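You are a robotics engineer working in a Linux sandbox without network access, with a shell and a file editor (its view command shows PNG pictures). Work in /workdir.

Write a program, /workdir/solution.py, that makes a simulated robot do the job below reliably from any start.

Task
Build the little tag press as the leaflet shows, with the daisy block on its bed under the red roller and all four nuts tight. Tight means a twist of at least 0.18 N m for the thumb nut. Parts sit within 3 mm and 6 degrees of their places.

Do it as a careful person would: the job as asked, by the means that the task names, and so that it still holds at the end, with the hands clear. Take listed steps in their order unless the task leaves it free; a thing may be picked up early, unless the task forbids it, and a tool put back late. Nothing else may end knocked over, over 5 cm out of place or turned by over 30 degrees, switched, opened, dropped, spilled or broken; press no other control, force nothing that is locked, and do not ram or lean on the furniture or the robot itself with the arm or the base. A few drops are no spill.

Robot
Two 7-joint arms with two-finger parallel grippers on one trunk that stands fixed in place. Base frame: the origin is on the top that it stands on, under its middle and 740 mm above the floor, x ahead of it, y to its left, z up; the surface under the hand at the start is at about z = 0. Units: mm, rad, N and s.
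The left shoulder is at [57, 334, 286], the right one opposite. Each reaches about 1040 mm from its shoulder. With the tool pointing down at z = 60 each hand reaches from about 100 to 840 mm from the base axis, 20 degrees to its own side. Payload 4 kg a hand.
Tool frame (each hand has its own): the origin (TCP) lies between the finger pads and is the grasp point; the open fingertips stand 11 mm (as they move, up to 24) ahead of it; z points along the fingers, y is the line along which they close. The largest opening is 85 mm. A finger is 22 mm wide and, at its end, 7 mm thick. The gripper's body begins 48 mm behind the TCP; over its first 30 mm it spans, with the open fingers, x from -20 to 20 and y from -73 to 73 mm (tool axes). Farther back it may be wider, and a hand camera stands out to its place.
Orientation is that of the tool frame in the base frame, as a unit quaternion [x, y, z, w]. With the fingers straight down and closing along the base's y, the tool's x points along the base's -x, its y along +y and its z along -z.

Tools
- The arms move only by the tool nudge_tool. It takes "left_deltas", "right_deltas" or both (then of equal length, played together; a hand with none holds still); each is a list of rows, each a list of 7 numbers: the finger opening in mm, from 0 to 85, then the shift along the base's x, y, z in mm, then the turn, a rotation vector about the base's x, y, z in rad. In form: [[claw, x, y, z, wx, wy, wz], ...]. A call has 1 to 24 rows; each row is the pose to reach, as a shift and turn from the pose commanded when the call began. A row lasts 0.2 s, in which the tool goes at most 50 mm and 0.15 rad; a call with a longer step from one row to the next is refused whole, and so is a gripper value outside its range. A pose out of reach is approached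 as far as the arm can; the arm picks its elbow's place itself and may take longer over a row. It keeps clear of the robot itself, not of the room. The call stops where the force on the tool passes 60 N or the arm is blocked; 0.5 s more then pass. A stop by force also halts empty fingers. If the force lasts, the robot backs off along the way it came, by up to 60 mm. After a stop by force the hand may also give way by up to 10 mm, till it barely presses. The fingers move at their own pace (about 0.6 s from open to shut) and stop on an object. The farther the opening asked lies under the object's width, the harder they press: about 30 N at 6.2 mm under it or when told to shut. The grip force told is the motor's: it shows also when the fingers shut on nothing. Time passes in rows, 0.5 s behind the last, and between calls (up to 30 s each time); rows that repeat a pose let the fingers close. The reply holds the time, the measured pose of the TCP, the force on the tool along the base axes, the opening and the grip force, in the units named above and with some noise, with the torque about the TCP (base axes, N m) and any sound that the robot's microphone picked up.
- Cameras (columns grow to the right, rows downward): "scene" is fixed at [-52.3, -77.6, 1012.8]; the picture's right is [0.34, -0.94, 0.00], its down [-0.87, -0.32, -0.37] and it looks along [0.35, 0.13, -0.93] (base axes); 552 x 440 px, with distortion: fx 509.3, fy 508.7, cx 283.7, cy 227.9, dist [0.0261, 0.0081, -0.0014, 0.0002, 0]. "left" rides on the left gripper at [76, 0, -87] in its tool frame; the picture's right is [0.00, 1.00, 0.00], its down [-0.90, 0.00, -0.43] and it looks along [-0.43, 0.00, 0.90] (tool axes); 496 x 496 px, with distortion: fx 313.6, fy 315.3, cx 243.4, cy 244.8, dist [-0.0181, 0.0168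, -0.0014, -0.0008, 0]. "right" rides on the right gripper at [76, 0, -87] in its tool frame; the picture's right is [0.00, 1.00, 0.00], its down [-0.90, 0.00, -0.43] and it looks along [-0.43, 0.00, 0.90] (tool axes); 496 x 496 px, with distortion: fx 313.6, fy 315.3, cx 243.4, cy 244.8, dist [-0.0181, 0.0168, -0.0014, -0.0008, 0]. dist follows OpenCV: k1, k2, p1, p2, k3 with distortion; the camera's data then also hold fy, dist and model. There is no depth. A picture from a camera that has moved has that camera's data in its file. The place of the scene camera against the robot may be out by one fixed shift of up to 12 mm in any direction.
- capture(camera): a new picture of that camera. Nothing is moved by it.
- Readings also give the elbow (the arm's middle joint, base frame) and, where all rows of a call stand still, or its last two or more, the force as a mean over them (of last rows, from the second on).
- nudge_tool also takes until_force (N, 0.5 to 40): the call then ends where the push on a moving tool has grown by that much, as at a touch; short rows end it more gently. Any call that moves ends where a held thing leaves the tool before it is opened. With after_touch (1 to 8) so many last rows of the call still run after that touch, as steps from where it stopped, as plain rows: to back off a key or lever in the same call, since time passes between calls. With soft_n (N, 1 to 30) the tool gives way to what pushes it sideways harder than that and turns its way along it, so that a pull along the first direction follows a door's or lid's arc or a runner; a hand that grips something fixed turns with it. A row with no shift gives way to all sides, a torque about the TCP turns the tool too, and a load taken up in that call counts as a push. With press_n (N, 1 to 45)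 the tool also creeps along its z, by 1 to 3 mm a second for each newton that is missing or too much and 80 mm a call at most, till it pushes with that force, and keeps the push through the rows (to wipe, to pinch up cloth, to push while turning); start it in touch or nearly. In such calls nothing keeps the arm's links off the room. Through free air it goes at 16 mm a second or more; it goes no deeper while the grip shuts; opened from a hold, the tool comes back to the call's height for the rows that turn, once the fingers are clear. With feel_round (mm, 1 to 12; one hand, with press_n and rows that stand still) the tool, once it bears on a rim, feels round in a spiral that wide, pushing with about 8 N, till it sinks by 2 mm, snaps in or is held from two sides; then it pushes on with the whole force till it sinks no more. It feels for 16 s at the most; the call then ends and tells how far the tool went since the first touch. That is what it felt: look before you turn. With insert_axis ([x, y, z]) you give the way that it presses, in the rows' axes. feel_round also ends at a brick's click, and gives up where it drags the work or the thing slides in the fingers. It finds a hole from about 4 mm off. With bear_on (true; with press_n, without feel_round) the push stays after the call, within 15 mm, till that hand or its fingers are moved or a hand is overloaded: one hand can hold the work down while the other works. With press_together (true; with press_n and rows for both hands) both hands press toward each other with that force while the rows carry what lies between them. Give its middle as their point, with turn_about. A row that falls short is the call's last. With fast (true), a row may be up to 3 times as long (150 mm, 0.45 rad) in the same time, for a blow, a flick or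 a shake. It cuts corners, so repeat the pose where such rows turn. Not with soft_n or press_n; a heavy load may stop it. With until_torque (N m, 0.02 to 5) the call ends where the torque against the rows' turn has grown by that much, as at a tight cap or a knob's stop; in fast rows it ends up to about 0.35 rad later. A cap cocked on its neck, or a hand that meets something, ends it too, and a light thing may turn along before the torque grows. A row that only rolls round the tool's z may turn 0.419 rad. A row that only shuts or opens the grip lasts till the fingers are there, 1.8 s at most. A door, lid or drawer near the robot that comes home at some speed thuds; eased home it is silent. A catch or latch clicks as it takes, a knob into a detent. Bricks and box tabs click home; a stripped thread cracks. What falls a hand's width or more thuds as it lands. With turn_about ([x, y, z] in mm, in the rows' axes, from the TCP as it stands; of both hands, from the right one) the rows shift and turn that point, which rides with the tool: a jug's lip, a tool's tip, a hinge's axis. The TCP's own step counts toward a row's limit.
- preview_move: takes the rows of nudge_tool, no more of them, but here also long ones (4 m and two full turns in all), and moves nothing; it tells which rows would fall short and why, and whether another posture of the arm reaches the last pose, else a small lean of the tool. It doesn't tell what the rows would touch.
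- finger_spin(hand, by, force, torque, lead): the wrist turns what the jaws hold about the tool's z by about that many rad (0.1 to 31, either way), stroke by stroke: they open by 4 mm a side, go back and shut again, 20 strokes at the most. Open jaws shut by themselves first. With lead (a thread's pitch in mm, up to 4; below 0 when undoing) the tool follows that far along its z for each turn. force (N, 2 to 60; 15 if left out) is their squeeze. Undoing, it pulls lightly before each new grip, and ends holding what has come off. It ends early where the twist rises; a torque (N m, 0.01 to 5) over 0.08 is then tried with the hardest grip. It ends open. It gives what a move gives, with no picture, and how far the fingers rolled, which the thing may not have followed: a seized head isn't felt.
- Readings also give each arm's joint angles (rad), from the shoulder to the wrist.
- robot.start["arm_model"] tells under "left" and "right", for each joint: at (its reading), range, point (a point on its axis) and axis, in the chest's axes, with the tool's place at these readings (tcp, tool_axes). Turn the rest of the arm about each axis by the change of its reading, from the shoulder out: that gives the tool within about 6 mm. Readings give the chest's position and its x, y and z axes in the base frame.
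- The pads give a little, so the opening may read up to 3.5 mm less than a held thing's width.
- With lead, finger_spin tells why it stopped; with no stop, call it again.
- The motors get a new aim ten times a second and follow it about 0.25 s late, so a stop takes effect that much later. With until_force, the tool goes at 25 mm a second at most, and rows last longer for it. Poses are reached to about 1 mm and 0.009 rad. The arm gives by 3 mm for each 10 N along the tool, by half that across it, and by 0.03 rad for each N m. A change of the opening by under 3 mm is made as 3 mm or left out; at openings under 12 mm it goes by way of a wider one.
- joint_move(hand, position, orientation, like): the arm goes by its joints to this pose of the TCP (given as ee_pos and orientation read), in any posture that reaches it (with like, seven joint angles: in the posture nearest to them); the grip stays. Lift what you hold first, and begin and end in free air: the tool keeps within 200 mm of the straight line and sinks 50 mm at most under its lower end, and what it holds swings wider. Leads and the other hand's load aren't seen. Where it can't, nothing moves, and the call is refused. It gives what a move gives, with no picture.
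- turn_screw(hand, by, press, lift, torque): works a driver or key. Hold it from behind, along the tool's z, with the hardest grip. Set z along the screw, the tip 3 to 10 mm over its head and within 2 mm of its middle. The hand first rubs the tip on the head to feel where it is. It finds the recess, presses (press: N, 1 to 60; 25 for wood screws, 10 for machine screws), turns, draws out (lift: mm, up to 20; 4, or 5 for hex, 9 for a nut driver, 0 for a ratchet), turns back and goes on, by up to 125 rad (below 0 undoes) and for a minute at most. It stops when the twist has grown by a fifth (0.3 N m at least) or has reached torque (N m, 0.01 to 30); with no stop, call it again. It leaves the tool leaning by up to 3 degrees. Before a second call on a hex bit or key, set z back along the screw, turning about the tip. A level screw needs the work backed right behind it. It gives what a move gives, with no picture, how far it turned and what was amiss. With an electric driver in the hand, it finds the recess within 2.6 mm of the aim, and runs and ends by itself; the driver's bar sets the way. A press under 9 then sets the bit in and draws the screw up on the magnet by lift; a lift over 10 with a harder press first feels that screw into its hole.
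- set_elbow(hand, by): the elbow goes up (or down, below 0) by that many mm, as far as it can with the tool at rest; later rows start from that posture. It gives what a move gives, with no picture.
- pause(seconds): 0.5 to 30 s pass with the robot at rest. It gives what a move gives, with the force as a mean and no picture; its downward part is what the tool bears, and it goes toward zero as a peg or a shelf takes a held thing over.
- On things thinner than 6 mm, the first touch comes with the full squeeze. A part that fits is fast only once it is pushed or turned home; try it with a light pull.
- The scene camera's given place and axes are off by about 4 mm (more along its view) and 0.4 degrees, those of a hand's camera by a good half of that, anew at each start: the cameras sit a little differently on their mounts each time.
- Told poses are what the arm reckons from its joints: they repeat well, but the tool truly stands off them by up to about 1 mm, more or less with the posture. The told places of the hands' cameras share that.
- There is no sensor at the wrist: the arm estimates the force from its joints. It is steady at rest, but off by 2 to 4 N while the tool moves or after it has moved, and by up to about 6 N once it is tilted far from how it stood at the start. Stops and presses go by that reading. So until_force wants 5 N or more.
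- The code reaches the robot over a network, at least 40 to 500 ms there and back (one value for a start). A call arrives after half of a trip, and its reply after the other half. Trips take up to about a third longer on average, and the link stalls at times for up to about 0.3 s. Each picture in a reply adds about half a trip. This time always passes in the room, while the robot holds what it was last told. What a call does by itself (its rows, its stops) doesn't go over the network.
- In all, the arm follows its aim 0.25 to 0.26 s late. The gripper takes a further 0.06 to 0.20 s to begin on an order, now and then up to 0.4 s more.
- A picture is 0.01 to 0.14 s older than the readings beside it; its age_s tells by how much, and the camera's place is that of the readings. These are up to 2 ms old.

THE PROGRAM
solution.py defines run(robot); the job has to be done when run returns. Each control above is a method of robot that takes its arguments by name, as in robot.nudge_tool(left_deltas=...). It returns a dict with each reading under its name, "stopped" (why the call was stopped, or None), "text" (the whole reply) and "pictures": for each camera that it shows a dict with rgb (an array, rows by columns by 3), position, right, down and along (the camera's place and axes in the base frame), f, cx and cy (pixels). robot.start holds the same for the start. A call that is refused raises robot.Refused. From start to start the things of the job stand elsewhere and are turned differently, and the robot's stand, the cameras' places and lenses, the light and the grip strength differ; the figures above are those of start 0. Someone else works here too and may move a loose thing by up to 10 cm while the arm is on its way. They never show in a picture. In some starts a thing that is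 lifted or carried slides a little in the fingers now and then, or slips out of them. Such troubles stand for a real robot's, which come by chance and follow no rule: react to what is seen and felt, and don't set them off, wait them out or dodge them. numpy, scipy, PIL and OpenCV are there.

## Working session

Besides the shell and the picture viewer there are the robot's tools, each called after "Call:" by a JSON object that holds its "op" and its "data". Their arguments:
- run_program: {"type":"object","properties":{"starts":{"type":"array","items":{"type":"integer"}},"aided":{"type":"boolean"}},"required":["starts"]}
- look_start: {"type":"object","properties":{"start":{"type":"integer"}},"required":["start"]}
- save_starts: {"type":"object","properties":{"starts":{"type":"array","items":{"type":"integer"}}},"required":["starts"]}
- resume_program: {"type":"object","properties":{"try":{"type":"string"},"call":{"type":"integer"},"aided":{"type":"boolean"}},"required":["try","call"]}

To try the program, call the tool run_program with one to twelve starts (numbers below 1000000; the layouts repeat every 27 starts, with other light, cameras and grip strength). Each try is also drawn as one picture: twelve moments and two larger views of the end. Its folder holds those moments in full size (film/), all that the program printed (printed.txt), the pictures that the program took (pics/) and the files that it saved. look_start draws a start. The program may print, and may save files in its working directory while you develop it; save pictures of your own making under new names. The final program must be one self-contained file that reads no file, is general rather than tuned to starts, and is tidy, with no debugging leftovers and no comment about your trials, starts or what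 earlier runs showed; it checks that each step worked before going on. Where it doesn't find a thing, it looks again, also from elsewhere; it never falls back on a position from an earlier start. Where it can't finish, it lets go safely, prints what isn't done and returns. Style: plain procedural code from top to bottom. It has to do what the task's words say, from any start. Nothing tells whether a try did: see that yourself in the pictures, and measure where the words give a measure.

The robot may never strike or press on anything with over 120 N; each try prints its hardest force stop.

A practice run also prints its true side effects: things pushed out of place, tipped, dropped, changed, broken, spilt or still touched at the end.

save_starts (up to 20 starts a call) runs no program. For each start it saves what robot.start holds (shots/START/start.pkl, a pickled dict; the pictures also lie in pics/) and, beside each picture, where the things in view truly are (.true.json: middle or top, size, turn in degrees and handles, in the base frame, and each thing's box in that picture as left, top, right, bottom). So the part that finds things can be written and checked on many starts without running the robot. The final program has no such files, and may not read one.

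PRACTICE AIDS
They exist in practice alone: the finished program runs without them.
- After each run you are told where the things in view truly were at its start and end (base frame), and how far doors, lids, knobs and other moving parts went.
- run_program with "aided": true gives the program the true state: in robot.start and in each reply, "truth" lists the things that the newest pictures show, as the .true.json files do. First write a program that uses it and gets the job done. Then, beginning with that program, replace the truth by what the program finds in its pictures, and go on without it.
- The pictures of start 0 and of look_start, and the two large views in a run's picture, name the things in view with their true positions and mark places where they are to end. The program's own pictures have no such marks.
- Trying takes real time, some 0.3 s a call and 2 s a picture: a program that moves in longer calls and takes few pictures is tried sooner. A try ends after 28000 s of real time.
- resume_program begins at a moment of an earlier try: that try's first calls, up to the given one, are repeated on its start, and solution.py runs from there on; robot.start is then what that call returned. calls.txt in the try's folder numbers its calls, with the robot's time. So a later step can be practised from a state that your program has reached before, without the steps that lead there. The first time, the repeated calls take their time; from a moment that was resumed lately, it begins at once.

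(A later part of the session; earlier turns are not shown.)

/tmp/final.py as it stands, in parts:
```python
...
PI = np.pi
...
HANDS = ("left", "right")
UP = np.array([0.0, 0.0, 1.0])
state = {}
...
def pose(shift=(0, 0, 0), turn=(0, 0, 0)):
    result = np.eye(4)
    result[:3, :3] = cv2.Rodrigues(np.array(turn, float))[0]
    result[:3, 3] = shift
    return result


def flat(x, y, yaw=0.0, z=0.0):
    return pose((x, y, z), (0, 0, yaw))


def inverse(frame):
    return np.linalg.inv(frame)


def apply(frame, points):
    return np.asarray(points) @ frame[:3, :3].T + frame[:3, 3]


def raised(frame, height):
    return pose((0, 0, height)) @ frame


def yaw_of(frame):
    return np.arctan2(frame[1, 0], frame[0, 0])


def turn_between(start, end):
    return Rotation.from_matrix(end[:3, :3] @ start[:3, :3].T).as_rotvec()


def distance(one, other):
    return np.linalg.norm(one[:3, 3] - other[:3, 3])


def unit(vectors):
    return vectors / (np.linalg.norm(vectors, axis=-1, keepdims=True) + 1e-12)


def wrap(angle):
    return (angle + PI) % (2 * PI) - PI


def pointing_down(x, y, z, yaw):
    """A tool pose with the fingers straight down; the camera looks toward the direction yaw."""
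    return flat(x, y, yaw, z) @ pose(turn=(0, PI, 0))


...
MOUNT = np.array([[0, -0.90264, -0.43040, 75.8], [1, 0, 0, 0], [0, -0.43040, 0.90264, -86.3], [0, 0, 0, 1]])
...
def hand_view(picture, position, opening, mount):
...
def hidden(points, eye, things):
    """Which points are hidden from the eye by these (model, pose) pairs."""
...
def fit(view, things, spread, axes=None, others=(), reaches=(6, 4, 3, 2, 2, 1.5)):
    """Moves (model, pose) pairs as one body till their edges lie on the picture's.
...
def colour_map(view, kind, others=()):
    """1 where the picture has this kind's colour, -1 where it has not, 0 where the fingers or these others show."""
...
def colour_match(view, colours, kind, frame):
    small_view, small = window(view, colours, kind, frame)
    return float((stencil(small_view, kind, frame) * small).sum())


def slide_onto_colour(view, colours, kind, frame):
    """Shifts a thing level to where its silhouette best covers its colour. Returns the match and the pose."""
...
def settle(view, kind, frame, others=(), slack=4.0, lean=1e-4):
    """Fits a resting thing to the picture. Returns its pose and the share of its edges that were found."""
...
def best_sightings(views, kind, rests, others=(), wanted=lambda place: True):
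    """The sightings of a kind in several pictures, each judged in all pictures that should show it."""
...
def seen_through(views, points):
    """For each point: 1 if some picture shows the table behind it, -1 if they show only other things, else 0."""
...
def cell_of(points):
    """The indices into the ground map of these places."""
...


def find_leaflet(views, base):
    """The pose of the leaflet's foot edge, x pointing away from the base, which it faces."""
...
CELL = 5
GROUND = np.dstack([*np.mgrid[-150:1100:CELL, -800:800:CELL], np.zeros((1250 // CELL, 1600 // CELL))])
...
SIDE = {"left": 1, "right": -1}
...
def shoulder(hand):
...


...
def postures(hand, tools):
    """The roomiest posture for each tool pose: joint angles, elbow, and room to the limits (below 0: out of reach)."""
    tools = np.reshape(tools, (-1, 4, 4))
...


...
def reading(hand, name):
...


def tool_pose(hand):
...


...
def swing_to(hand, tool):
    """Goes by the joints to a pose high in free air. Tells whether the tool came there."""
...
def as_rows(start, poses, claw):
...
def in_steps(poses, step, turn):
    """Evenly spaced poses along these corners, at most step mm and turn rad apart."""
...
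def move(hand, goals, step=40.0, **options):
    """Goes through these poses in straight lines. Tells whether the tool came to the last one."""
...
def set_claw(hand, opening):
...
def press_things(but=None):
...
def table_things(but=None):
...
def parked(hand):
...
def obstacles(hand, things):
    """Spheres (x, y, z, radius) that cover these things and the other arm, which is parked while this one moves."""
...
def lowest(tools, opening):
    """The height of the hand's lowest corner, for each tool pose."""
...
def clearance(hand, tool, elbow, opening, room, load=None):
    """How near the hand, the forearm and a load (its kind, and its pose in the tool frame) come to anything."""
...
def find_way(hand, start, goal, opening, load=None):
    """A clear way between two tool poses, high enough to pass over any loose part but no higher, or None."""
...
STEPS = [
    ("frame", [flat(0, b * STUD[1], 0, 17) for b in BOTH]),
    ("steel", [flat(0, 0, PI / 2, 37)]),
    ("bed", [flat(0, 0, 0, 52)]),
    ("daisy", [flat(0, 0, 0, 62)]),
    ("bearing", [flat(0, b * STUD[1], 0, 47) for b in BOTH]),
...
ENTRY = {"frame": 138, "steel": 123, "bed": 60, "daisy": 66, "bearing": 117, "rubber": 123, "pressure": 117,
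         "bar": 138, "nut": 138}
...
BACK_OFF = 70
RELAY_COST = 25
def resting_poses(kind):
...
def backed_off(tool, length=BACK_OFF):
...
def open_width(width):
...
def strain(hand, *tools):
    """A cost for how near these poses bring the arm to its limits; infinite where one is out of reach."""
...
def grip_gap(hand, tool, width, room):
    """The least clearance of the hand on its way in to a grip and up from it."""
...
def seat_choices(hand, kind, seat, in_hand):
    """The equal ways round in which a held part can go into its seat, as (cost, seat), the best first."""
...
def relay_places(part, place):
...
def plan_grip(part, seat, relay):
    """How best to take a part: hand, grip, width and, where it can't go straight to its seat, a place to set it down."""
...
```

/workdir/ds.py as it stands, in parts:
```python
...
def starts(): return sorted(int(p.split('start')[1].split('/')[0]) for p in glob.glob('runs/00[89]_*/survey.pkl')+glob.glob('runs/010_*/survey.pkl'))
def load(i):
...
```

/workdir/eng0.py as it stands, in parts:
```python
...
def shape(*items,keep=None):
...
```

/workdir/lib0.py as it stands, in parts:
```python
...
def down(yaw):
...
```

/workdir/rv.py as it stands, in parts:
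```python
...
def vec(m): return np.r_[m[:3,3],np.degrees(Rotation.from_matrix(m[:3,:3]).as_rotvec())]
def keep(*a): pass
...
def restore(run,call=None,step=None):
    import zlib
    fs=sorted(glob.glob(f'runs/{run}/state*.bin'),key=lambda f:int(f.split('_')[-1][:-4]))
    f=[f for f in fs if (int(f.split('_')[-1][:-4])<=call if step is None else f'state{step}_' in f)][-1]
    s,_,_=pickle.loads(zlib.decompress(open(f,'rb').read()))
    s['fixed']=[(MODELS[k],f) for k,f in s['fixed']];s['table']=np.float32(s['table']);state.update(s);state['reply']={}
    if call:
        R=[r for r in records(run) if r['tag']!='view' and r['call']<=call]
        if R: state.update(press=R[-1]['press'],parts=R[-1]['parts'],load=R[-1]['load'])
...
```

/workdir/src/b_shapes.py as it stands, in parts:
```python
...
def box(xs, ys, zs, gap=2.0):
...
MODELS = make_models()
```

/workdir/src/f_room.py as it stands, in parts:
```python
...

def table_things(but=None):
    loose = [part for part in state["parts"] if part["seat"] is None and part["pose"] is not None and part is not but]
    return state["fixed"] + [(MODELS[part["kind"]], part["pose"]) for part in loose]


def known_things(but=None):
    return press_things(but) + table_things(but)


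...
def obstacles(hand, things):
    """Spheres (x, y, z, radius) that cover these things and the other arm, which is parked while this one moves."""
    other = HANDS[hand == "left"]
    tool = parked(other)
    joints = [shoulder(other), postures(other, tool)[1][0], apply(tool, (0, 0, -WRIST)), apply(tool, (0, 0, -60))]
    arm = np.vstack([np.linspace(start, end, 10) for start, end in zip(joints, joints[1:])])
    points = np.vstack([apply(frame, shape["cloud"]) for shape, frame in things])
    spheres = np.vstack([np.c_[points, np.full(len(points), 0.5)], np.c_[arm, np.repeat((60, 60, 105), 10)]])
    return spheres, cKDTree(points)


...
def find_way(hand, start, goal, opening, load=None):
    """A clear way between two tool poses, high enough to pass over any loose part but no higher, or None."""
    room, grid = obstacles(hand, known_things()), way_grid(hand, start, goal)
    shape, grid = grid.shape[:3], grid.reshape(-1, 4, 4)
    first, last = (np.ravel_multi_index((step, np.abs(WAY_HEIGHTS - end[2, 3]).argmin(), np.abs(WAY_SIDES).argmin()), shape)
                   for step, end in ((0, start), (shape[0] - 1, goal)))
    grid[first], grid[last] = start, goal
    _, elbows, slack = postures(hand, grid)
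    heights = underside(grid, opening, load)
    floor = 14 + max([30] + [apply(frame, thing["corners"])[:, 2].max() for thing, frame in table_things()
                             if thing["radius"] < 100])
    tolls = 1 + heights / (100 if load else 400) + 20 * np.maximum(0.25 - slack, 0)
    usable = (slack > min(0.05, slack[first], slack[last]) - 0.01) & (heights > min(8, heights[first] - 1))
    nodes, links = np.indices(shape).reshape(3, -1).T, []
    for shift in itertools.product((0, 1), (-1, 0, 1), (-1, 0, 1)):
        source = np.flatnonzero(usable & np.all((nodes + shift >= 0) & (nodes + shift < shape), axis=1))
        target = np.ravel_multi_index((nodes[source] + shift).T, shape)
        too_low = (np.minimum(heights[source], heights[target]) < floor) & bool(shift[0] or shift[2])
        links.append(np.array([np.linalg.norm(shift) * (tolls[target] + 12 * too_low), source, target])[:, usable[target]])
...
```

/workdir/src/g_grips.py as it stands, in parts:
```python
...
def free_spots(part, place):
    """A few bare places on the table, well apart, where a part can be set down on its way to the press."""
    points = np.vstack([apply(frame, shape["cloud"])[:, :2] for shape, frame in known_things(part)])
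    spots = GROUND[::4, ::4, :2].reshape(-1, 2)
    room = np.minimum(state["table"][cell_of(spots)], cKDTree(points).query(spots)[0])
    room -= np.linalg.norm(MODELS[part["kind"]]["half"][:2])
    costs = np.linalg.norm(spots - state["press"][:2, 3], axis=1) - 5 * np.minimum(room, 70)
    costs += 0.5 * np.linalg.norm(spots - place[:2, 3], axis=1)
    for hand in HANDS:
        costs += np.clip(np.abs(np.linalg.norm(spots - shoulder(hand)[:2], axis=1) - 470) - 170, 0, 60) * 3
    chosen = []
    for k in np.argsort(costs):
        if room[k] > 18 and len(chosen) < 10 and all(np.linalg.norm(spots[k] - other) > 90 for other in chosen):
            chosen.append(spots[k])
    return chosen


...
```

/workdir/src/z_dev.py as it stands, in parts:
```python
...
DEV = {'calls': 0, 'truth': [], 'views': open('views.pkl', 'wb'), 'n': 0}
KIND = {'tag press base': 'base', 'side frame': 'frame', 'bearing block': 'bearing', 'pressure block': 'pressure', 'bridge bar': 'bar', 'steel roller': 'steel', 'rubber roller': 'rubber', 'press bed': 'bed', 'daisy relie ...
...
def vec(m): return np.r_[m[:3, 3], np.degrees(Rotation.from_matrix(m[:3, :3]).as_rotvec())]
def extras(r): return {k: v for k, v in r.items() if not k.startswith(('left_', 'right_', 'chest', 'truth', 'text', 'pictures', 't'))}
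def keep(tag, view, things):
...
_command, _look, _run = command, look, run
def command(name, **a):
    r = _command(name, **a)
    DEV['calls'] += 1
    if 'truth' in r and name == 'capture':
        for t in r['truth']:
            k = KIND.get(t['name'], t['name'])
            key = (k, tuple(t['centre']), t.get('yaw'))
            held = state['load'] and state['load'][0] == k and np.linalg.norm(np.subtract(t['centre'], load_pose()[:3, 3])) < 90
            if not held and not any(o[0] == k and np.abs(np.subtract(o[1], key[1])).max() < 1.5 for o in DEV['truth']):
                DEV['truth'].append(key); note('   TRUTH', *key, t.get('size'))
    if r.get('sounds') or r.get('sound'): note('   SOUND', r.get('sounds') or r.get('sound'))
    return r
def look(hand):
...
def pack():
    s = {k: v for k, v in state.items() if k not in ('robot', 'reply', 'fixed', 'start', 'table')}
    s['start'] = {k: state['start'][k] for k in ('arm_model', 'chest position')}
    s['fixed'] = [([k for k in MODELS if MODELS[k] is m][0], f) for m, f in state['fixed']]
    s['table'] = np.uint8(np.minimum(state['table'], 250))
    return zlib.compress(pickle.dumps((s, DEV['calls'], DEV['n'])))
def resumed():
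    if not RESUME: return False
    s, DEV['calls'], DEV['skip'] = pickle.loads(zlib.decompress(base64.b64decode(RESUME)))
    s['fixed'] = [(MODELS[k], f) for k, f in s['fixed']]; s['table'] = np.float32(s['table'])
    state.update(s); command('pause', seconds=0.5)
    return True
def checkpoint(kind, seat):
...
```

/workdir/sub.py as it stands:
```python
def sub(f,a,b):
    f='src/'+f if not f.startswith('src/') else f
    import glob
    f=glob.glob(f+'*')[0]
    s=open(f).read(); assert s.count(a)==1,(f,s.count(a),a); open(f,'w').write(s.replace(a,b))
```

View /tmp/s.png

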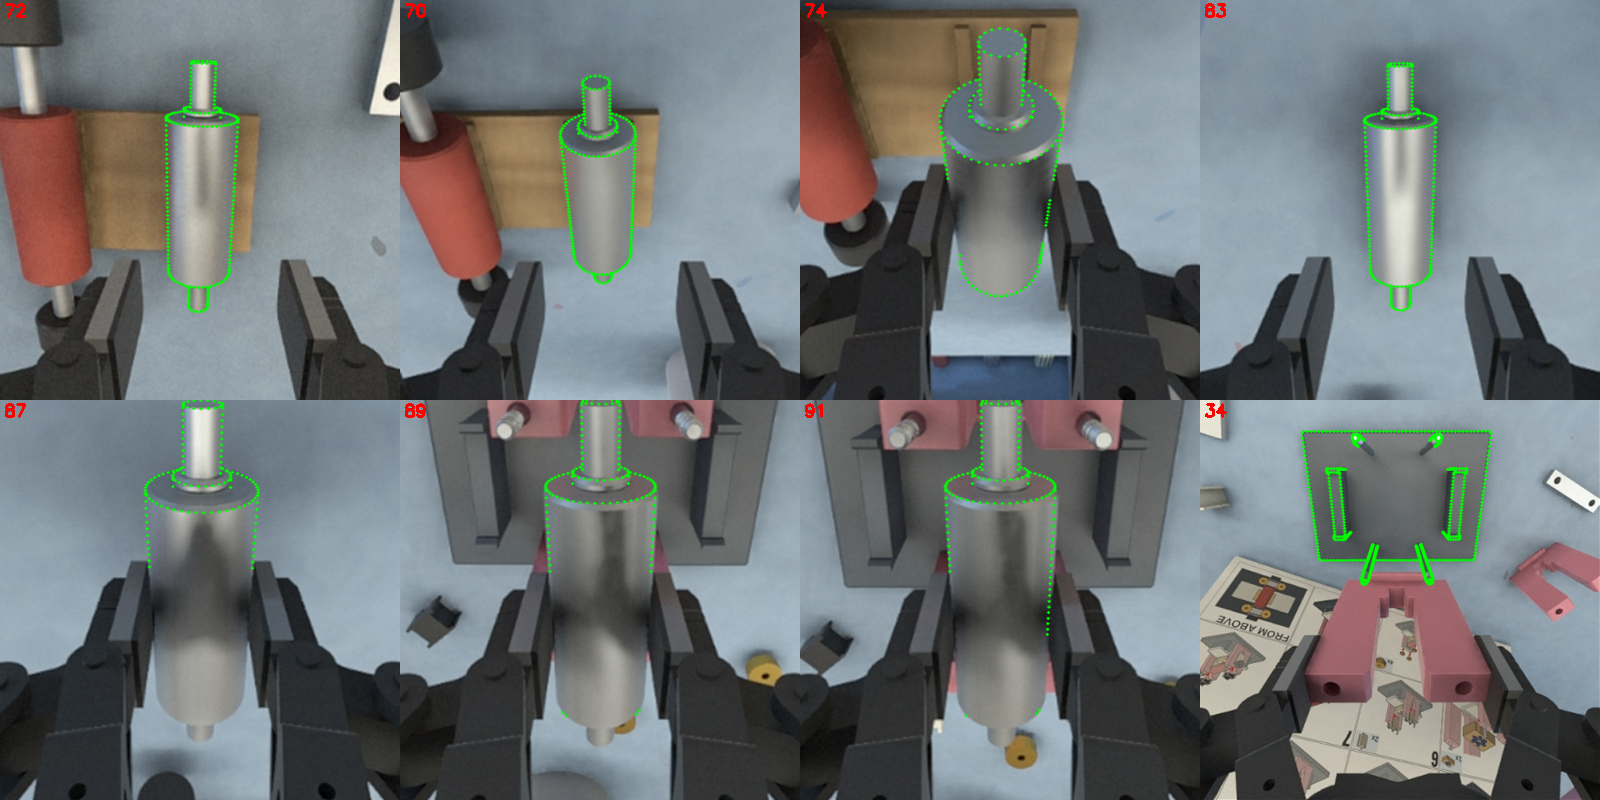

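```bash
cd /workdir
python - <<'EOF'
from sub import sub
sub('c_','box((-30, 30), (-40, 40), (-70, -46), 1e3)','box((-22, 22), (-40, 40), (-70, -46), 1e3)')
sub('a_','''state = {}
''','''state = {}


class Unfinished(Exception):
    """The job can't go on."""


class Slipped(Exception):
    """The fingers have lost their load."""
''')
sub('e_','''        state["reply"] = reply
    return reply
''','''        state["reply"] = reply
        if state["load"] and ("left the tool" in str(reply["stopped"]) or reading(state["hand"], "opening") < 8):
            raise Slipped
    return reply
''')
sub('e_','''def move(hand, goals, step=40.0, **options):
    """Goes through these poses in straight lines. Tells whether the tool came to the last one."""
    poses = [tool_pose(hand)]
    poses += in_steps([*poses, *goals], step, 0.125)
    for first in range(1, len(poses), 23):
        batch = poses[first:first + 23]
        rows = as_rows(poses[first - 1], batch + batch[-1:], state["claw"][hand])
        reply = command("nudge_tool", **{hand + "_deltas": rows}, **options)
        if reply["stopped"] or distance(tool_pose(hand), batch[-1]) > 5:
            note("move ends", reply["stopped"], extras(reply), vec(inverse(batch[-1]) @ tool_pose(hand)))  #DEV
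            return False
    return True
''','''def move(hand, goals, step=40.0, **options):
    """Goes through these poses in straight lines. Tells whether the tool came to the last one."""
    poses = [tool_pose(hand)]
    poses += in_steps([*poses, *goals], step, 0.125)
    while len(poses) > 1:
        count = 1 + sum(1 for _ in itertools.takewhile(
            lambda tool: np.linalg.norm(turn_between(poses[0], tool)) < 1.6, poses[2:24]))
        rows = as_rows(poses[0], poses[1:count + 1] + [poses[count]], state["claw"][hand])
        reply = command("nudge_tool", **{hand + "_deltas": rows}, **options)
        poses = poses[count:]
        off = inverse(poses[0]) @ tool_pose(hand)
        if reply["stopped"] or distance(off, pose()) > 5 or np.linalg.norm(turn_between(off, pose())) > 0.06:
            note("move ends", extras(reply), vec(off))  #DEV
            return False
        if not options and step > 30:
            raise_elbow(hand)
    return True


def raise_elbow(hand):
    """Brings the elbow, which sinks as the tool turns, back to the height that the plans count on."""
    sunk = postures(hand, tool_pose(hand))[1][0, 2] - reading(hand, "elbow")[2]
    if sunk > 45:
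        before = tool_pose(hand), np.array(reading(hand, "elbow")), state["reply"]["t"]  #DEV
        command("set_elbow", hand=hand, by=float(sunk))
        note("elbow up", sunk, np.array(reading(hand, "elbow")) - before[1], vec(inverse(before[0]) @ tool_pose(hand)), state["reply"]["t"] - before[2])  #DEV
''')
EOF
cat > src/h_search.py <<'EOF'
# ---------------------------------------------------------------- getting about and looking round

KIT = {"frame": 2, "rubber": 1, "steel": 1, "bed": 1, "daisy": 1, "bearing": 2, "nut": 4, "pressure": 2, "bar": 2}
ON_REST = {"steel": 21, "rubber": 22}
LOOKOUTS = [(330, 120, 430, 3.14), (520, 60, 400, -0.2), (600, 330, 380, 0.1), (330, 400, 430, 0.2)]
FURNITURE_HEIGHT = 320
SURE = 0.31


def load_pose():
    return tool_pose(state["hand"]) @ state["load"][1]


def follow(hand, goal):
    start = tool_pose(hand)
    if np.linalg.norm((goal - start)[:2, 3]) < 12 and np.linalg.norm(turn_between(start, goal)) < 0.25:
        return move(hand, [goal])
    opening = round(reading(hand, "opening") if state["load"] else state["claw"][hand])
    way = find_way(hand, start, goal, opening, state["load"])
    note("way", hand, way and len(way), way and max(tool[2, 3] for tool in way))  #DEV
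    return way is not None and move(hand, way[1:])


def aloft(hand, tool):
    """An easy pose high above this one."""
    root = shoulder(hand)[:2]
    offset = tool[:2, 3] - root
    upright = Rotation.align_vectors([-UP], [tool[:3, 2]])[0].as_matrix() @ tool[:3, :3]
    place = root + unit(offset) * np.clip(np.linalg.norm(offset), 300, 560)
    return pointing_down(*place, 410, yaw_of(upright) + PI)


def travel(hand, goal):
    """Takes a hand, and what it holds, to a pose by a clear way. Tells whether it came there."""
    if hand != state["hand"]:
        if not travel(state["hand"], parked(state["hand"])):
            raise Unfinished("one arm can't make way for the other")
        state["hand"] = hand
    if follow(hand, goal):
        return True
    if state["reply"]["stopped"]:
        return False
    note("by the joints")  #DEV
    return follow(hand, aloft(hand, tool_pose(hand))) and swing_to(hand, aloft(hand, goal)) and follow(hand, goal)


def scenery(but=None):
    """The known things that can hide others from a camera: the press first, the load last."""
    held = [(MODELS[state["load"][0]], load_pose())] if state["load"] else []
    return press_things(but) + loose_things(but) + state["fixed"][:2] + held


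def viewpoints(point, away, seen_from):
    """Hands and tool poses whose camera looks at a point from that far, the best first."""
    choices = []
    for hand in [state["hand"]] if state["load"] else HANDS:
        room = obstacles(hand, known_things())
        for yaw, lean in itertools.product(np.arange(12) * PI / 6, (0, -0.3, 0.3)):
            tool = pointing_down(0, 0, 0, yaw) @ pose(turn=(0, lean, 0))
            eye = point - away * tool[:3, :3] @ unit(MOUNT[:3, 2] - 0.12 * MOUNT[:3, 1])
            tool[:3, 3] = eye - tool[:3, :3] @ MOUNT[:3, 3]
            cost = strain(hand, tool)[0] + 4 * (hand != state["hand"]) + 3 * abs(lean)
            cost += np.linalg.norm(turn_between(tool_pose(hand), tool))
            cost += sum(12 * max(0, 1 - np.linalg.norm(eye - other) / (0.7 * away)) for other in seen_from)
            if np.isfinite(cost) and clearance(hand, tool, postures(hand, tool)[1][0], 85, room, state["load"]) > 20:
                choices.append((cost + 6 * hidden(point[None] + 15 * UP, eye, scenery())[0], hand, tool))
    return [choice[1:] for choice in sorted(choices, key=lambda choice: choice[0])]


def look_at(point, away, count, earlier=()):
    """Pictures of a place, each from a side that the others don't show."""
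    views = []
    for _ in range(count):
        seen_from = [view["camera"][:3, 3] for view in [*earlier, *views]]
        for hand, tool in viewpoints(np.array(point, float), away, seen_from)[:3]:
            if not state["load"]:
                state["claw"][hand] = 85
            if travel(hand, tool):
                views.append(look(hand))
                break
    return views


def survey():
    """Pictures of the whole table from both hands, which begin high up and end parked."""
    views = []
    for hand in HANDS[::-1]:
        lookouts = [pointing_down(x, SIDE[hand] * y, z, SIDE[hand] * yaw) for x, y, z, yaw in LOOKOUTS]
        views += [look(hand) for tool in [*lookouts, parked(hand)] if swing_to(hand, tool)]
        if distance(tool_pose(hand), parked(hand)) > 15:
            raise Unfinished("an arm can't be parked")
    return views


def mount_cameras(views):
    """Measures how each camera sits on its hand, and corrects these views by it."""
    for hand in HANDS:
        own = [view for view in views if view["hand"] == hand]
        mounts = [mount for mount, _ in sorted(map(calibrate, own), key=lambda entry: -entry[1])[:3]]
        state["mount"][hand] = min(mounts, key=lambda mount: sum(distance(mount, other) for other in mounts))
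        note("mount", hand, [mount[:3, 3].round(2).tolist() for mount in mounts])  #DEV
        for view in own:
            view["camera"] = view["tool"] @ state["mount"][hand]


def map_table(views):
    """Notes the table's outline, and fences off the furniture beyond it. Returns where the table shows bare."""
    bare = cv2.morphologyEx(np.uint8(seen_through(views, GROUND) > 0), cv2.MORPH_OPEN, np.ones((5, 5), np.uint8))
    _, labels, boxes, _ = cv2.connectedComponentsWithStats(bare)
    outline = np.zeros_like(bare)
    cv2.fillConvexPoly(outline, cv2.convexHull(cv2.findNonZero(np.uint8(labels == 1 + boxes[1:, 4].argmax()))), 1)
    state["table"] = outline > 0
    beyond = CELL * cv2.distanceTransform(1 - outline, cv2.DIST_L2, 5)[::5, ::5]
    wall = GROUND[::5, ::5][(beyond > 25) & (beyond < 60)]
    points = [wall + height * UP for height in range(0, FURNITURE_HEIGHT, 25)]
    state["fence"] = np.vstack([*points, GROUND[::5, ::5][beyond > 25] + FURNITURE_HEIGHT * UP])
    return bare > 0


def on_table(place):
    return -60 < place[0] < 1000 and abs(place[1]) < 720 and state["table"][cell_of(place)]


def before_leaflet(place):
    ahead, aside, _ = apply(inverse(state["fixed"][0][1]), place)
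    return on_table(place) and (ahead < 0 or ahead < 260 and abs(aside) > 210)


def find_kit(views):
    """Finds the base, the leaflet and the parts, and notes how much bare table there is round each place."""
    bare = map_table(views)
    bases = best_sightings(views, "base", [pose()], wanted=on_table)
    if not bases:
        raise Unfinished("the base isn't to be seen")
    state["press"] = bases[0][1]
    leaflet = find_leaflet(views, state["press"])
    state["fixed"] = [(MODELS["leaflet"], leaflet), (MODELS["stand"], pose()), (MODELS["easels"], leaflet)]
    for kind, count in KIT.items():
        found = best_sightings(views, kind, [pose((0, 0, ON_REST.get(kind, 0)))], scenery(), before_leaflet)
        note("found", kind, [(round(merit, 2), vec(frame)[[0, 1, 5]].round().tolist()) for merit, frame in found[:count + 1]])  #DEV
        places = [frame for merit, frame in found if merit > 0.7 * SURE][:count]
        state["parts"] += [{"kind": kind, "pose": frame, "seat": None, "failed": []}
                           for frame in places + [None] * (count - len(places))]
        for frame in places:
            bare |= np.linalg.norm(GROUND[..., :2] - frame[:2, 3], axis=2) < MODELS[kind]["radius"] + 15
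    rollers = [part["pose"] for part in state["parts"] if part["kind"] in ON_REST and part["pose"] is not None]
    if len(rollers) == 2 and distance(*rollers) < 80:
        state["fixed"].append((MODELS["rest"], flat(*np.mean(rollers, 0)[:2, 3], yaw_of(rollers[0]))))
    bare &= apply(inverse(leaflet), GROUND)[..., 0] < 200
    state["bare"] = CELL * cv2.distanceTransform(np.pad(np.uint8(bare), 1), cv2.DIST_L2, 5)[1:-1, 1:-1]


def first_look():
    for hand in HANDS:
        move(hand, [raised(tool_pose(hand), 400 - tool_pose(hand)[2, 3])])
    if not swing_to("left", parked("left")):
        raise Unfinished("an arm can't be parked")
    views = survey()
    mount_cameras(views)
    find_kit(views)


def confirm(view, part):
    """Measures a loose part again. Tells whether the picture shows it where it was thought to be."""
    kind, others = part["kind"], scenery(part)
    colours = colour_map(view, kind, others)
    guesses = [part["pose"], slide_onto_colour(view, colours, kind, part["pose"])[1]]
    frame, share = max((settle(view, kind, guess, others, 3) for guess in guesses), key=lambda entry: entry[1])
    frame, share = settle(view, kind, frame, others, 1.5)
    match = colour_match(view, colours, kind, frame)
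    note("confirm", kind, vec(inverse(part["pose"]) @ frame), share, match)  #DEV
    keep("confirm", view, [(kind, frame)])  #DEV
    if share < 0.45 or match < 0.15:
        return False
    part["pose"] = frame
    return True


def hunt(part, near):
    """Looks for a part that isn't where it was: round a place first, then over the whole table."""
    kind, views, checked = part["kind"], [], []
    part["pose"] = None
    rests = resting_poses(kind) + ([pose((0, 0, ON_REST[kind]))] if kind in ON_REST else [])
    for stage in range(4):
        if near is not None and stage < 2:
            views += look_at((*near[:2], 0), 300 + 100 * stage, 2, views)
        elif stage == 2:
            state["claw"].update(left=85, right=85)
            views += survey() if travel(state["hand"], parked(state["hand"])) else []
        elif stage == 3:
            views += look_at(state["press"][:3, 3], 380, 4)
        found = best_sightings(views, kind, rests, scenery(), before_leaflet)
        note("hunt", kind, stage, [(round(merit, 2), vec(frame).round().tolist()) for merit, frame in found[:3]])  #DEV
        for merit, frame in found[:2]:
            if merit > 0.5 * SURE and all(distance(frame, other) > 40 for other in checked):
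                checked.append(frame)
                close = look_at(frame[:3, 3], 220, 2)
                again = best_sightings(close, kind, rests, scenery(), lambda place: np.linalg.norm(place - frame[:3, 3]) < 90)
                note("close", [(round(merit, 2), vec(frame).round().tolist()) for merit, frame in again[:3]])  #DEV
                if again and again[0][0] > SURE:
                    part["pose"] = again[0][1]
                    return
    raise Unfinished(f"a {NAMES[kind]} can't be found")


def measure_press(view, slack=3.0):
    """Measures the press again. Tells whether the picture shows it where it was thought to be."""
    things = press_things()
    spread = (slack, slack, 0.1, 1e-4, 1e-4, slack / 100)
    motion, share, count = fit(view, things, spread, others=scenery()[len(things):])
    note("press", vec(inverse(state["press"]) @ motion @ state["press"]), share, count)  #DEV
    if share > 0.4:
        moved = motion @ state["press"]
        state["press"] = flat(*moved[:2, 3], yaw_of(moved))
    return share > 0.4


def find_press():
    """Looks for the press where it isn't found in its place."""
    views, old = [], state["press"]
    for _ in range(3):
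        views += look_at(old[:3, 3], 400, 1, views)
        for _, frame in best_sightings(views, "base", [pose()], wanted=before_leaflet)[:3]:
            state["press"] = frame if abs(wrap(yaw_of(frame) - yaw_of(old))) < PI / 2 else frame @ flat(0, 0, PI)
            if measure_press(views[-1], 5):
                return
        state["press"] = old
    raise Unfinished("the press can't be found")


EOF
cat > src/i_work.py <<'EOF'
# ---------------------------------------------------------------- handling the parts

NAMES = {"frame": "side frame", "steel": "steel roller", "bed": "press bed", "daisy": "daisy block",
         "bearing": "bearing block", "rubber": "rubber roller", "pressure": "pressure block", "bar": "bridge bar",
         "nut": "thumb nut"}

# How far above its seat a part is let go: the fingers on a pressure block meet the roller, a nut meets the thread.
LET_GO = {"pressure": 3.5, "nut": 5}
TIGHT = 0.2


def tool_for(place):
    """The tool pose that brings the load to this place."""
    return place @ inverse(state["load"][1])


def measure_load(view):
    """Measures how the load sits in the fingers. Tells whether it is seen there, about as it was gripped."""
    kind, in_hand = state["load"]
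    tool, others = view["tool"], scenery()[:-1]

    def fitted(slide, spread):
        frame = tool @ slide @ in_hand
        motion, share, _ = fit(view, [(MODELS[kind], frame)], spread, tool, others)
        return share, inverse(tool) @ motion @ frame

    firm = fitted(pose(), (1.5, 0.5, 0.05, 0.01, 0.015, 0.02))
    slides = [pose()]
    if firm[0] < 0.7:
        slides = [pose((x, 0, z), (0, turn, 0)) for x in (0, -5, 5) for z in (0, 5, 11, 18) for turn in (0, -0.15, 0.15)]
    loose = max((fitted(slide, (3, 0.5, 3, 0.01, 0.1, 0.02)) for slide in slides), key=lambda entry: entry[0])
    slid = loose[1] @ inverse(firm[1])
    changed = distance(slid, pose()) > 2.2 or np.linalg.norm(turn_between(pose(), slid)) > 0.04
    share, in_hand = loose if changed and loose[0] > firm[0] + 0.06 else firm
    note("load", kind, vec(firm[1] @ inverse(state["load"][1])), firm[0], vec(slid), loose[0], "SLID" * (in_hand is loose[1]))  #DEV
    keep("load", view, [(kind, tool @ in_hand)])  #DEV
    if share < 0.3:
        return False
    state["load"] = kind, in_hand
    slid = in_hand @ state["grip"]
    return distance(slid, pose()) < 7 and np.linalg.norm(turn_between(pose(), slid)) < 0.15


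def take(plan):
    """Grips a part as planned and lifts it. Tells whether it is in the fingers."""
    part, hand, grip, width = plan["part"], plan["hand"], plan["grip"], plan["width"]
    planned = part["pose"] @ grip
    state["claw"][hand] = open_width(width)
    if not travel(hand, backed_off(planned)):
        part["failed"].append((hand, planned))
        return False
    if not confirm(look(hand), part):
        hunt(part, part["pose"][:3, 3])
        return False
    goal = part["pose"] @ grip
    if distance(goal, planned) > 6 or np.linalg.norm(turn_between(planned, goal)) > 0.15:
        return False
    move(hand, [backed_off(goal, 45), goal], step=5, until_force=10)
    off = inverse(tool_pose(hand)) @ goal
    note("at grip", vec(off), np.array(reading(hand, "ft_force")))  #DEV
    if distance(off, pose()) > 3 or not -4 < set_claw(hand, 0) - width < 3:
        note("bad grip", reading(hand, "opening"))  #DEV
        part["failed"].append((hand, goal))
        set_claw(hand, open_width(width))
        move(hand, [backed_off(tool_pose(hand))], step=15)
        return False
    note("gripped", reading(hand, "opening"), reading(hand, "gripper_force"))  #DEV
    state["load"] = part["kind"], pose(off[:3, 3] * (1, 0, 1), turn_between(pose(), off) * Y) @ inverse(grip)
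    state["grip"], part["origin"], part["pose"] = grip, part["pose"], None
    move(hand, [raised(goal, 30)], step=10)
    return True


def let_go(hand):
    """Opens a little, draws back and opens wider."""
    width = reading(hand, "opening") if state["load"] else reading(hand, "opening") - 8
    state["load"] = None
    set_claw(hand, width + 8)
    move(hand, [backed_off(tool_pose(hand), 18)], step=8)
    state["claw"][hand] = open_width(width)
    move(hand, [backed_off(tool_pose(hand), BACK_OFF - 18)], step=25)


def set_down(hand, part, place):
    """Stands the load on the table. Tells whether it is there."""
    if not travel(hand, raised(tool_for(place), 20)):
        return False
    measure_load(look(hand))
    short = max(0, 0.5 - lowest(tool_for(place), round(reading(hand, "opening"))))
    goal = raised(tool_for(place), short)
    if move(hand, [raised(goal, 6)], step=5, until_force=10):
        move(hand, [raised(goal, -1)], step=1.5, until_force=6)
    note("set down", vec(inverse(place) @ load_pose()))  #DEV
    if tool_pose(hand)[2, 3] - goal[2, 3] > 6:
        move(hand, [raised(goal, 40)], step=15)
        return False
    let_go(hand)
    part["pose"] = place
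    return True


def put_away(hand, part):
    """Frees the hand of its load: back where it came from or on another bare place, whichever is nearer."""
    room, width, here = obstacles(hand, known_things()), round(reading(hand, "opening")), tool_pose(hand)
    places = [part["origin"], *relay_places(part, load_pose())]
    tools = np.array([tool_for(place) for place in places])
    costs = strain(hand, tools, backed_off(tools), raised(tools, 40)) + 10 * (1 + tools[:, 2, 2])
    costs += [distance(here, tool) / 30 + 2 * np.linalg.norm(turn_between(here, tool)) for tool in tools]
    costs += np.maximum(0, -lowest(tools, width))
    clear = (k for k in np.argsort(costs) if np.isfinite(costs[k]) and grip_gap(hand, tools[k], width, room) > 0.5)
    if not any(set_down(hand, part, places[k]) for k in itertools.islice(clear, 4)):
        raise Unfinished(f"a {NAMES[part['kind']]} can't be set down")


def hover(hand, seat, height):
    """Holds the load that high over its seat and measures both. Tells whether all is as it should be."""
    move(hand, [raised(tool_for(state["press"] @ seat), height)], step=5, until_force=14)
    view = look(hand)
    shown = measure_load(view) and measure_press(view)
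    note("hover", vec(inverse(state["press"] @ seat) @ load_pose()))  #DEV
    return shown


def insert(hand, kind, seat):
    """Lowers the load into its seat. Tells whether it got all the way down."""
    entry, stop = ENTRY[kind] - seat[2, 3], LET_GO.get(kind, 0)
    stages = [(entry + 3, 3, 10), (max(entry - 8, stop + 2), 2, 7)] + [(stop + 8, 5, 10)] * int(entry > stop + 17)
    stages.append((stop if kind == "pressure" else stop - 3, 1.5, 6))
    for aside in (0, 0, 1.2, -1.2):
        if not (hover(hand, seat, entry + 16) and hover(hand, seat, entry + 9)):
            break
        goal = tool_for(state["press"] @ seat) @ pose((aside, 0, 0))
        all(move(hand, [raised(goal, height)], step=step, until_force=force) for height, step, force in stages)
        height = load_pose()[2, 3] - seat[2, 3]
        note("down", vec(inverse(state["press"] @ seat) @ load_pose()), np.array(reading(hand, "ft_force")))  #DEV
        if height < stop + 2.5:
            return True
        move(hand, [raised(tool_pose(hand), entry + 16 - height)], step=8)
    move(hand, [raised(tool_pose(hand), max(0, 163 - load_pose()[2, 3]))], step=10)
    return False


def twist_of_nut(hand):
    """Grips the nut hard and turns it on. Returns the twist that it then holds against the wrist."""
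    opening = state["claw"][hand]
    set_claw(hand, 0)
    command("nudge_tool", **{hand + "_deltas": [[0, 0, 0, 0, 0, 0, -0.04 * k] for k in range(1, 7)]})
    note("turned", np.array(reading(hand, "torque")), extras(state["reply"]))  #DEV
    held = np.mean([command("pause", seconds=0.5)[hand + "_torque"][2] for _ in range(2)])
    set_claw(hand, opening)
    free = np.mean([command("pause", seconds=0.5)[hand + "_torque"][2] for _ in range(2)])
    note("twist", held, free)  #DEV
    return held - free


def screw_down(hand, seat):
    """Lets go of the nut on its stud, and spins it down till it is tight. Tells whether it is."""
    state["load"], rolled = None, 0
    set_claw(hand, 34)
    here = tool_pose(hand)
    move(hand, [pointing_down(*(state["press"] @ seat)[:2, 3], here[2, 3], yaw_of(here) + PI)], step=1)
    for _ in range(6):
        reply = command("finger_spin", hand=hand, by=31, force=15, torque=0.23, lead=1.0)
        rolled += reply.get("fingers rolled", 0)
        note("spin", extras(reply), vec(inverse(state["press"] @ seat) @ tool_pose(hand)))  #DEV
        if (reply["stopped"] or rolled > 42) and twist_of_nut(hand) > TIGHT:
            return True
        if rolled > 42: return False  #DEV
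    return False


def in_seat(view, part, seat):
    """How far a part stands above its seat, or None where the picture doesn't show it there."""
    kind, place = part["kind"], state["press"] @ seat
    tries = []
    for height in (0, 4, 8):
        spread = (0.6, 0.6, 2, 0.02, 0.02, 1e-4 if kind == "nut" else 0.02)
        motion, share, count = fit(view, [(MODELS[kind], raised(place, height))], spread, place, scenery(part))
        tries.append((share * min(1, count / 25), motion @ raised(place, height)))
    share, frame = max(tries, key=lambda entry: entry[0])
    note("in seat", kind, vec(inverse(place) @ frame), share)  #DEV
    keep("seat", view, [(kind, frame)])  #DEV
    return frame[2, 3] - place[2, 3] if share > 0.4 else None


def bring(hand, kind, seat):
    """Carries the load to a place high over its seat. Returns the seat, turned as suits the arm, or None."""
    for _ in range(3):
        choices = seat_choices(hand, kind, seat, state["load"][1])
        if not choices:
            return None
        seat = choices[0][1]
        if not travel(hand, raised(tool_for(state["press"] @ seat), 163 - seat[2, 3])):
            return None
        view, expected = look(hand), state["press"]
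        if not measure_load(view):
            return None
        if not measure_press(view):
            find_press()
        elif distance(expected, state["press"]) < 8:
            return seat
    return None


def build_in(hand, part, seat):
    """Leaves the load in its seat. Tells whether it is there."""
    kind = part["kind"]
    seat = bring(hand, kind, seat)
    if seat is None or not insert(hand, kind, seat):
        return False
    if kind == "nut":
        part["tight"] = screw_down(hand, seat)
    let_go(hand)
    part["seat"] = seat
    move(hand, [raised(tool_pose(hand), max(0, 205 - tool_pose(hand)[2, 3]))])
    view = look(hand)
    measure_press(view)
    in_seat(view, part, seat)
    return True


def choose(kind, seat):
    """The easiest plan to bring one of the loose parts of this kind nearer to its seat."""
    loose = [part for part in state["parts"] if part["kind"] == kind and part["seat"] is None]
    if all(part["pose"] is None for part in loose):
        hunt(loose[0], None)
    plans = []
    for relay in (False, True):
        if min((plan["cost"] for plan in plans), default=np.inf) > RELAY_COST:
            plans += [plan for part in loose if part["pose"] is not None and (plan := plan_grip(part, seat, relay))]
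    if not plans:
        raise Unfinished(f"no hand can take a {NAMES[kind]}")
    return min(plans, key=lambda plan: plan["cost"])


def install(kind, seat):
    """Puts one part of this kind into this seat."""
    for _ in range(14):
        plan = choose(kind, seat)
        part, hand = plan["part"], plan["hand"]
        note("== plan", kind, hand, plan["cost"], vec(part["pose"]), vec(plan["grip"]), plan["relay"] is not None and vec(plan["relay"]))  #DEV
        try:
            if take(plan) and measure_load(look(hand)):
                if plan["relay"] is not None:
                    set_down(hand, part, plan["relay"])
                elif build_in(hand, part, seat):
                    return
            if state["load"]:
                note("put away")  #DEV
                put_away(hand, part)
        except Slipped:
            near, state["load"] = load_pose()[:3, 3], None
            note("SLIPPED", near, extras(state["reply"]))  #DEV
            set_claw(hand, open_width(plan["width"]))
            move(hand, [backed_off(tool_pose(hand), 50)], step=15)
            hunt(part, near)
    raise Unfinished(f"a {NAMES[kind]} won't go into its place")


def run(robot):
    state.update(robot=robot, start=robot.start, reply=robot.start, hand="left", load=None, parts=[], fixed=[],
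                 claw={hand: 85.0 for hand in HANDS}, mount={hand: MOUNT for hand in HANDS})
    try:
        if not resumed():  #DEV
            first_look()
        for kind, seats in STEPS:
            for seat in seats:
                if checkpoint(kind, seat): continue  #DEV
                install(kind, seat)
        print("The press is built.")
    except Unfinished as reason:
        print("Not done:", reason)
    travel(state["hand"], parked(state["hand"]))
EOF
python - <<'EOF'
from sub import sub
sub('f_','''def table_things(but=None):
    loose = [part for part in state["parts"] if part["seat"] is None and part["pose"] is not None and part is not but]
    return state["fixed"] + [(MODELS[part["kind"]], part["pose"]) for part in loose]


def known_things(but=None):
    return press_things(but) + table_things(but)
''','''def loose_things(but=None):
    loose = [part for part in state["parts"] if part["seat"] is None and part["pose"] is not None and part is not but]
    return [(MODELS[part["kind"]], part["pose"]) for part in loose]


def known_things(but=None):
    return press_things(but) + loose_things(but) + state["fixed"]
''')
sub('f_','''    points = np.vstack([apply(frame, shape["cloud"]) for shape, frame in things])''','''    points = np.vstack([state["fence"], *(apply(frame, shape["cloud"]) for shape, frame in things)])''')
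sub('f_','''floor = 14 + max([30] + [apply(frame, thing["corners"])[:, 2].max() for thing, frame in table_things()
                             if thing["radius"] < 100])''','''floor = 14 + max([30] + [apply(frame, thing["corners"])[:, 2].max() for thing, frame in loose_things()])''')
sub('g_','state["table"][cell_of(spots)]','state["bare"][cell_of(spots)]')
sub('z_','''not in ('robot', 'reply', 'fixed', 'start', 'table')}''','''not in ('robot', 'reply', 'fixed', 'start', 'bare', 'fence')}''')
sub('z_','''    s['table'] = np.uint8(np.minimum(state['table'], 250))
''','''    s['bare'] = np.uint8(np.minimum(state['bare'], 250)); s['fence'] = np.int16(state['fence'])
''')
sub('z_',''' s['table'] = np.float32(s['table'])''',''' s['bare'] = np.float32(s['bare'])''')
sub('z_','''    r = _command(name, **a)
    DEV['calls'] += 1
''','''    DEV['calls'] += 1
    try: r = _command(name, **a)
    except state['robot'].Refused as e: note('REFUSED', name, str(e)[:200]); raise
''')
sub('z_','''if r.get('sounds') or r.get('sound'): note('   SOUND', r.get('sounds') or r.get('sound'))''','''if r.get('heard'): note('   SOUND', r['heard'])''')
sub('z_','''def extras(r): return {k: v for k, v in r.items() if not k.startswith(('left_', 'right_', 'chest', 'truth', 'text', 'pictures', 't'))}''','''def extras(r): return {k: (v[:75] if isinstance(v, str) and k == 'stopped' else v) for k, v in r.items() if not k.startswith(('left_', 'right_', 'chest', 'truth', 'text', 'pictures')) and k != 't' and 'allow a turn' not in k}''')
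s=open('rv.py').read().replace("s['table']=np.float32(s['table'])","s['bare']=np.float32(s['bare'])");open('rv.py','w').write(s)
EOF
cat > kit.py <<'EOF'
"""runs the survey vision on the saved survey pictures -> v/kit{i}.pkl"""
from rv import *
import ds,time
def note(*a):
    if a[0]=='found': out.append(a)
import rv;rv.note=note
for i in (list(map(int,sys.argv[1:])) or ds.starts()):
    d=ds.load(i);out=[];t0=time.time()
    state.clear();state.update(start=d['start'],hand='left',load=None,parts=[],fixed=[],claw={h:85. for h in HANDS},mount={h:MOUNT for h in HANDS})
    V=[{**hand_view(v['pic'],v['reply'][v['hand']+'_ee_pos'],v['reply'][v['hand']+'_opening'],MOUNT),'hand':v['hand']} for v in d['views']]
    mount_cameras(V);find_kit(V)
    T=[(ds.KIND[t['name']],np.array(t['centre'])) for t in d['all'] if t['name'] in ds.KIND]
    err=[(p['kind'],round(min(np.linalg.norm(c[:2]-p['pose'][:2,3]) for k,c in T if k==p['kind'])) if p['pose'] is not None else 999) for p in state['parts']]
    print(i,' '.join(f"{a[1][:3]} {a[2][KIT[a[1]]-1][0]:.2f}/{a[2][KIT[a[1]]][0] if len(a[2])>KIT[a[1]] else 0:.2f}" for a in out),[e for e in err if e[1]>3],len(state['fence']),round(time.time()-t0),flush=True)
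    s=dict(state);s['fixed']=[([k for k in MODELS if MODELS[k] is m][0],f) for m,f in s['fixed']];s['start']={k:s['start'][k] for k in('arm_model','chest position')}
    pickle.dump(s,open(f'v/kit{i}.pkl','wb'))
EOF
export OMP_NUM_THREADS=1 OPENBLAS_NUM_THREADS=1
(python kit.py 0 1 2 3 4 5 6 7 8 9 10 11 > /tmp/k1.txt 2>&1 &  python kit.py 12 13 14 15 16 17 18 19 21 22 24 25 > /tmp/k2.txt 2>&1; wait); cat /tmp/k1.txt /tmp/k2.txt
```

```text
0 fra 0.51/0.00 rub 0.56/0.00 ste 0.52/0.00 bed 0.68/0.00 dai 0.51/0.22 bea 0.67/0.00 nut 0.64/0.00 pre 0.48/0.00 bar 0.43/0.00 [('nut', 120), ('bar', 7)] 3328 41
1 fra 0.70/0.00 rub 0.45/0.00 ste 0.48/0.00 bed 0.50/0.00 dai 0.55/0.00 bea 0.75/0.00 nut 0.39/0.00 pre 0.59/0.00 bar 0.50/0.00 [('nut', 4)] 1746 34
2 fra 0.50/0.00 rub 0.39/0.00 ste 0.44/0.12 bed 0.58/0.00 dai 0.28/0.11 bea 0.65/0.00 nut 0.62/0.00 pre 0.43/0.00 bar 0.40/0.13 [('nut', 4)] 2772 32
3 fra 0.64/0.00 rub 0.61/0.00 ste 0.49/0.00 bed 0.55/0.00 dai 0.41/0.26 bea 0.56/0.00 nut 0.47/0.00 pre 0.42/0.00 bar 0.59/0.00 [('daisy', 4), ('bearing', 5), ('nut', 88), ('pressure', 5), ('bar', 4)] 3233 35
4 fra 0.62/0.00 rub 0.55/0.00 ste 0.44/0.22 bed 0.72/0.00 dai 0.55/0.16 bea 0.63/0.00 nut 0.61/0.00 pre 0.51/0.00 bar 0.35/0.16 [('nut', 300)] 3155 38
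5 fra 0.59/0.00 rub 0.42/0.00 ste 0.30/0.18 bed 0.67/0.00 dai 0.53/0.22 bea 0.54/0.00 nut 0.65/0.00 pre 0.59/0.00 bar 0.28/0.00 [('rubber', 4)] 3223 37
6 fra 0.49/0.00 rub 0.53/0.00 ste 0.53/0.00 bed 0.73/0.00 dai 0.50/0.16 bea 0.67/0.00 nut 0.65/0.00 pre 0.43/0.00 bar 0.52/0.14 [('rubber', 4), ('bar', 4)] 2415 35
7 fra 0.68/0.00 rub 0.56/0.00 ste 0.45/0.15 bed 0.53/0.00 dai 0.52/0.23 bea 0.50/0.00 nut 0.60/0.00 pre 0.52/0.00 bar 0.52/0.00 [('nut', 463), ('pressure', 4), ('bar', 4)] 3193 34
8 fra 0.62/0.00 rub 0.38/0.00 ste 0.36/0.19 bed 0.72/0.00 dai 0.49/0.22 bea 0.58/0.00 nut 0.68/0.00 pre 0.61/0.00 bar 0.60/0.14 [('nut', 189)] 3434 36
9 fra 0.65/0.00 rub 0.26/0.00 ste 0.50/0.18 bed 0.70/0.00 dai 0.35/0.19 bea 0.52/0.00 nut 0.55/0.28 pre 0.52/0.21 bar 0.49/0.33 [('nut', 5)] 2450 90
10 fra 0.67/0.00 rub 0.34/0.00 ste 0.35/0.16 bed 0.70/0.00 dai 0.49/0.19 bea 0.57/0.00 nut 0.65/0.00 pre 0.57/0.00 bar 0.59/0.00 [('frame', 4), ('steel', 4), ('pressure', 4), ('bar', 4)] 2624 30
11 fra 0.53/0.00 rub 0.58/0.00 ste 0.20/0.14 bed 0.54/0.00 dai 0.47/0.15 bea 0.58/0.00 nut 0.50/0.00 pre 0.48/0.00 bar 0.40/0.21 [('steel', 999)] 2663 32
12 fra 0.74/0.00 rub 0.51/0.00 ste 0.57/0.21 bed 0.69/0.00 dai 0.53/0.16 bea 0.62/0.00 nut 0.51/0.00 pre 0.61/0.00 bar 0.70/0.00 [('nut', 127)] 3358 38
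13 fra 0.50/0.00 rub 0.60/0.00 ste 0.28/0.13 bed 0.68/0.00 dai 0.55/0.18 bea 0.66/0.00 nut 0.67/0.00 pre 0.58/0.00 bar 0.58/0.00 [('nut', 126)] 3453 40
14 fra 0.58/0.00 rub 0.45/0.00 ste 0.32/0.17 bed 0.58/0.00 dai 0.53/0.12 bea 0.56/0.00 nut 0.69/0.00 pre 0.46/0.00 bar 0.39/0.17 [('steel', 5), ('nut', 86), ('pressure', 4), ('bar', 4)] 3120 34
15 fra 0.56/0.00 rub 0.47/0.00 ste 0.48/0.16 bed 0.48/0.00 dai 0.33/0.19 bea 0.63/0.00 nut 0.50/0.00 pre 0.56/0.00 bar 0.63/0.23 [('nut', 188)] 1644 33
16 fra 0.66/0.00 rub 0.57/0.00 ste 0.52/0.00 bed 0.65/0.00 dai 0.48/0.23 bea 0.70/0.00 nut 0.59/0.00 pre 0.57/0.00 bar 0.74/0.00 [('nut', 107)] 3470 37
17 fra 0.62/0.00 rub 0.50/0.00 ste 0.30/0.18 bed 0.59/0.00 dai 0.51/0.16 bea 0.70/0.00 nut 0.53/0.00 pre 0.53/0.00 bar 0.62/0.00 [('nut', 257)] 3190 35
18 fra 0.70/0.00 rub 0.53/0.00 ste 0.24/0.13 bed 0.58/0.00 dai 0.55/0.27 bea 0.63/0.00 nut 0.54/0.00 pre 0.49/0.00 bar 0.54/0.00 [('nut', 142), ('nut', 4), ('pressure', 4), ('bar', 5)] 2727 36
19 fra 0.68/0.00 rub 0.50/0.00 ste 0.44/0.00 bed 0.73/0.00 dai 0.44/0.19 bea 0.72/0.00 nut 0.62/0.00 pre 0.46/0.00 bar 0.60/0.00 [] 2610 34
Traceback (most recent call last):
  File "/workdir/kit.py", line 14, in <module>
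    print(i,' '.join(f"{a[1][:3]} {a[2][KIT[a[1]]-1][0]:.2f}/{a[2][KIT[a[1]]][0] if len(a[2])>KIT[a[1]] else 0:.2f}" for a in out),[e for e in err if e[1]>3],len(state['fence']),round(time.time()-t0),flush=True)
            ~~~~~~~~^^^^^^^^^^^^^^^^^^^^^^^^^^^^^^^^^^^^^^^^^^^^^^^^^^^^^^^^^^^^^^^^^^^^^^^^^^^^^^^^^^^^^^^^^^^^^^^^^^^^^^^^^^^^^^
  File "/workdir/kit.py", line 14, in <genexpr>
    print(i,' '.join(f"{a[1][:3]} {a[2][KIT[a[1]]-1][0]:.2f}/{a[2][KIT[a[1]]][0] if len(a[2])>KIT[a[1]] else 0:.2f}" for a in out),[e for e in err if e[1]>3],len(state['fence']),round(time.time()-t0),flush=True)
                                   ~~~~^^^^^^^^^^^^^
IndexError: list index out of range
```

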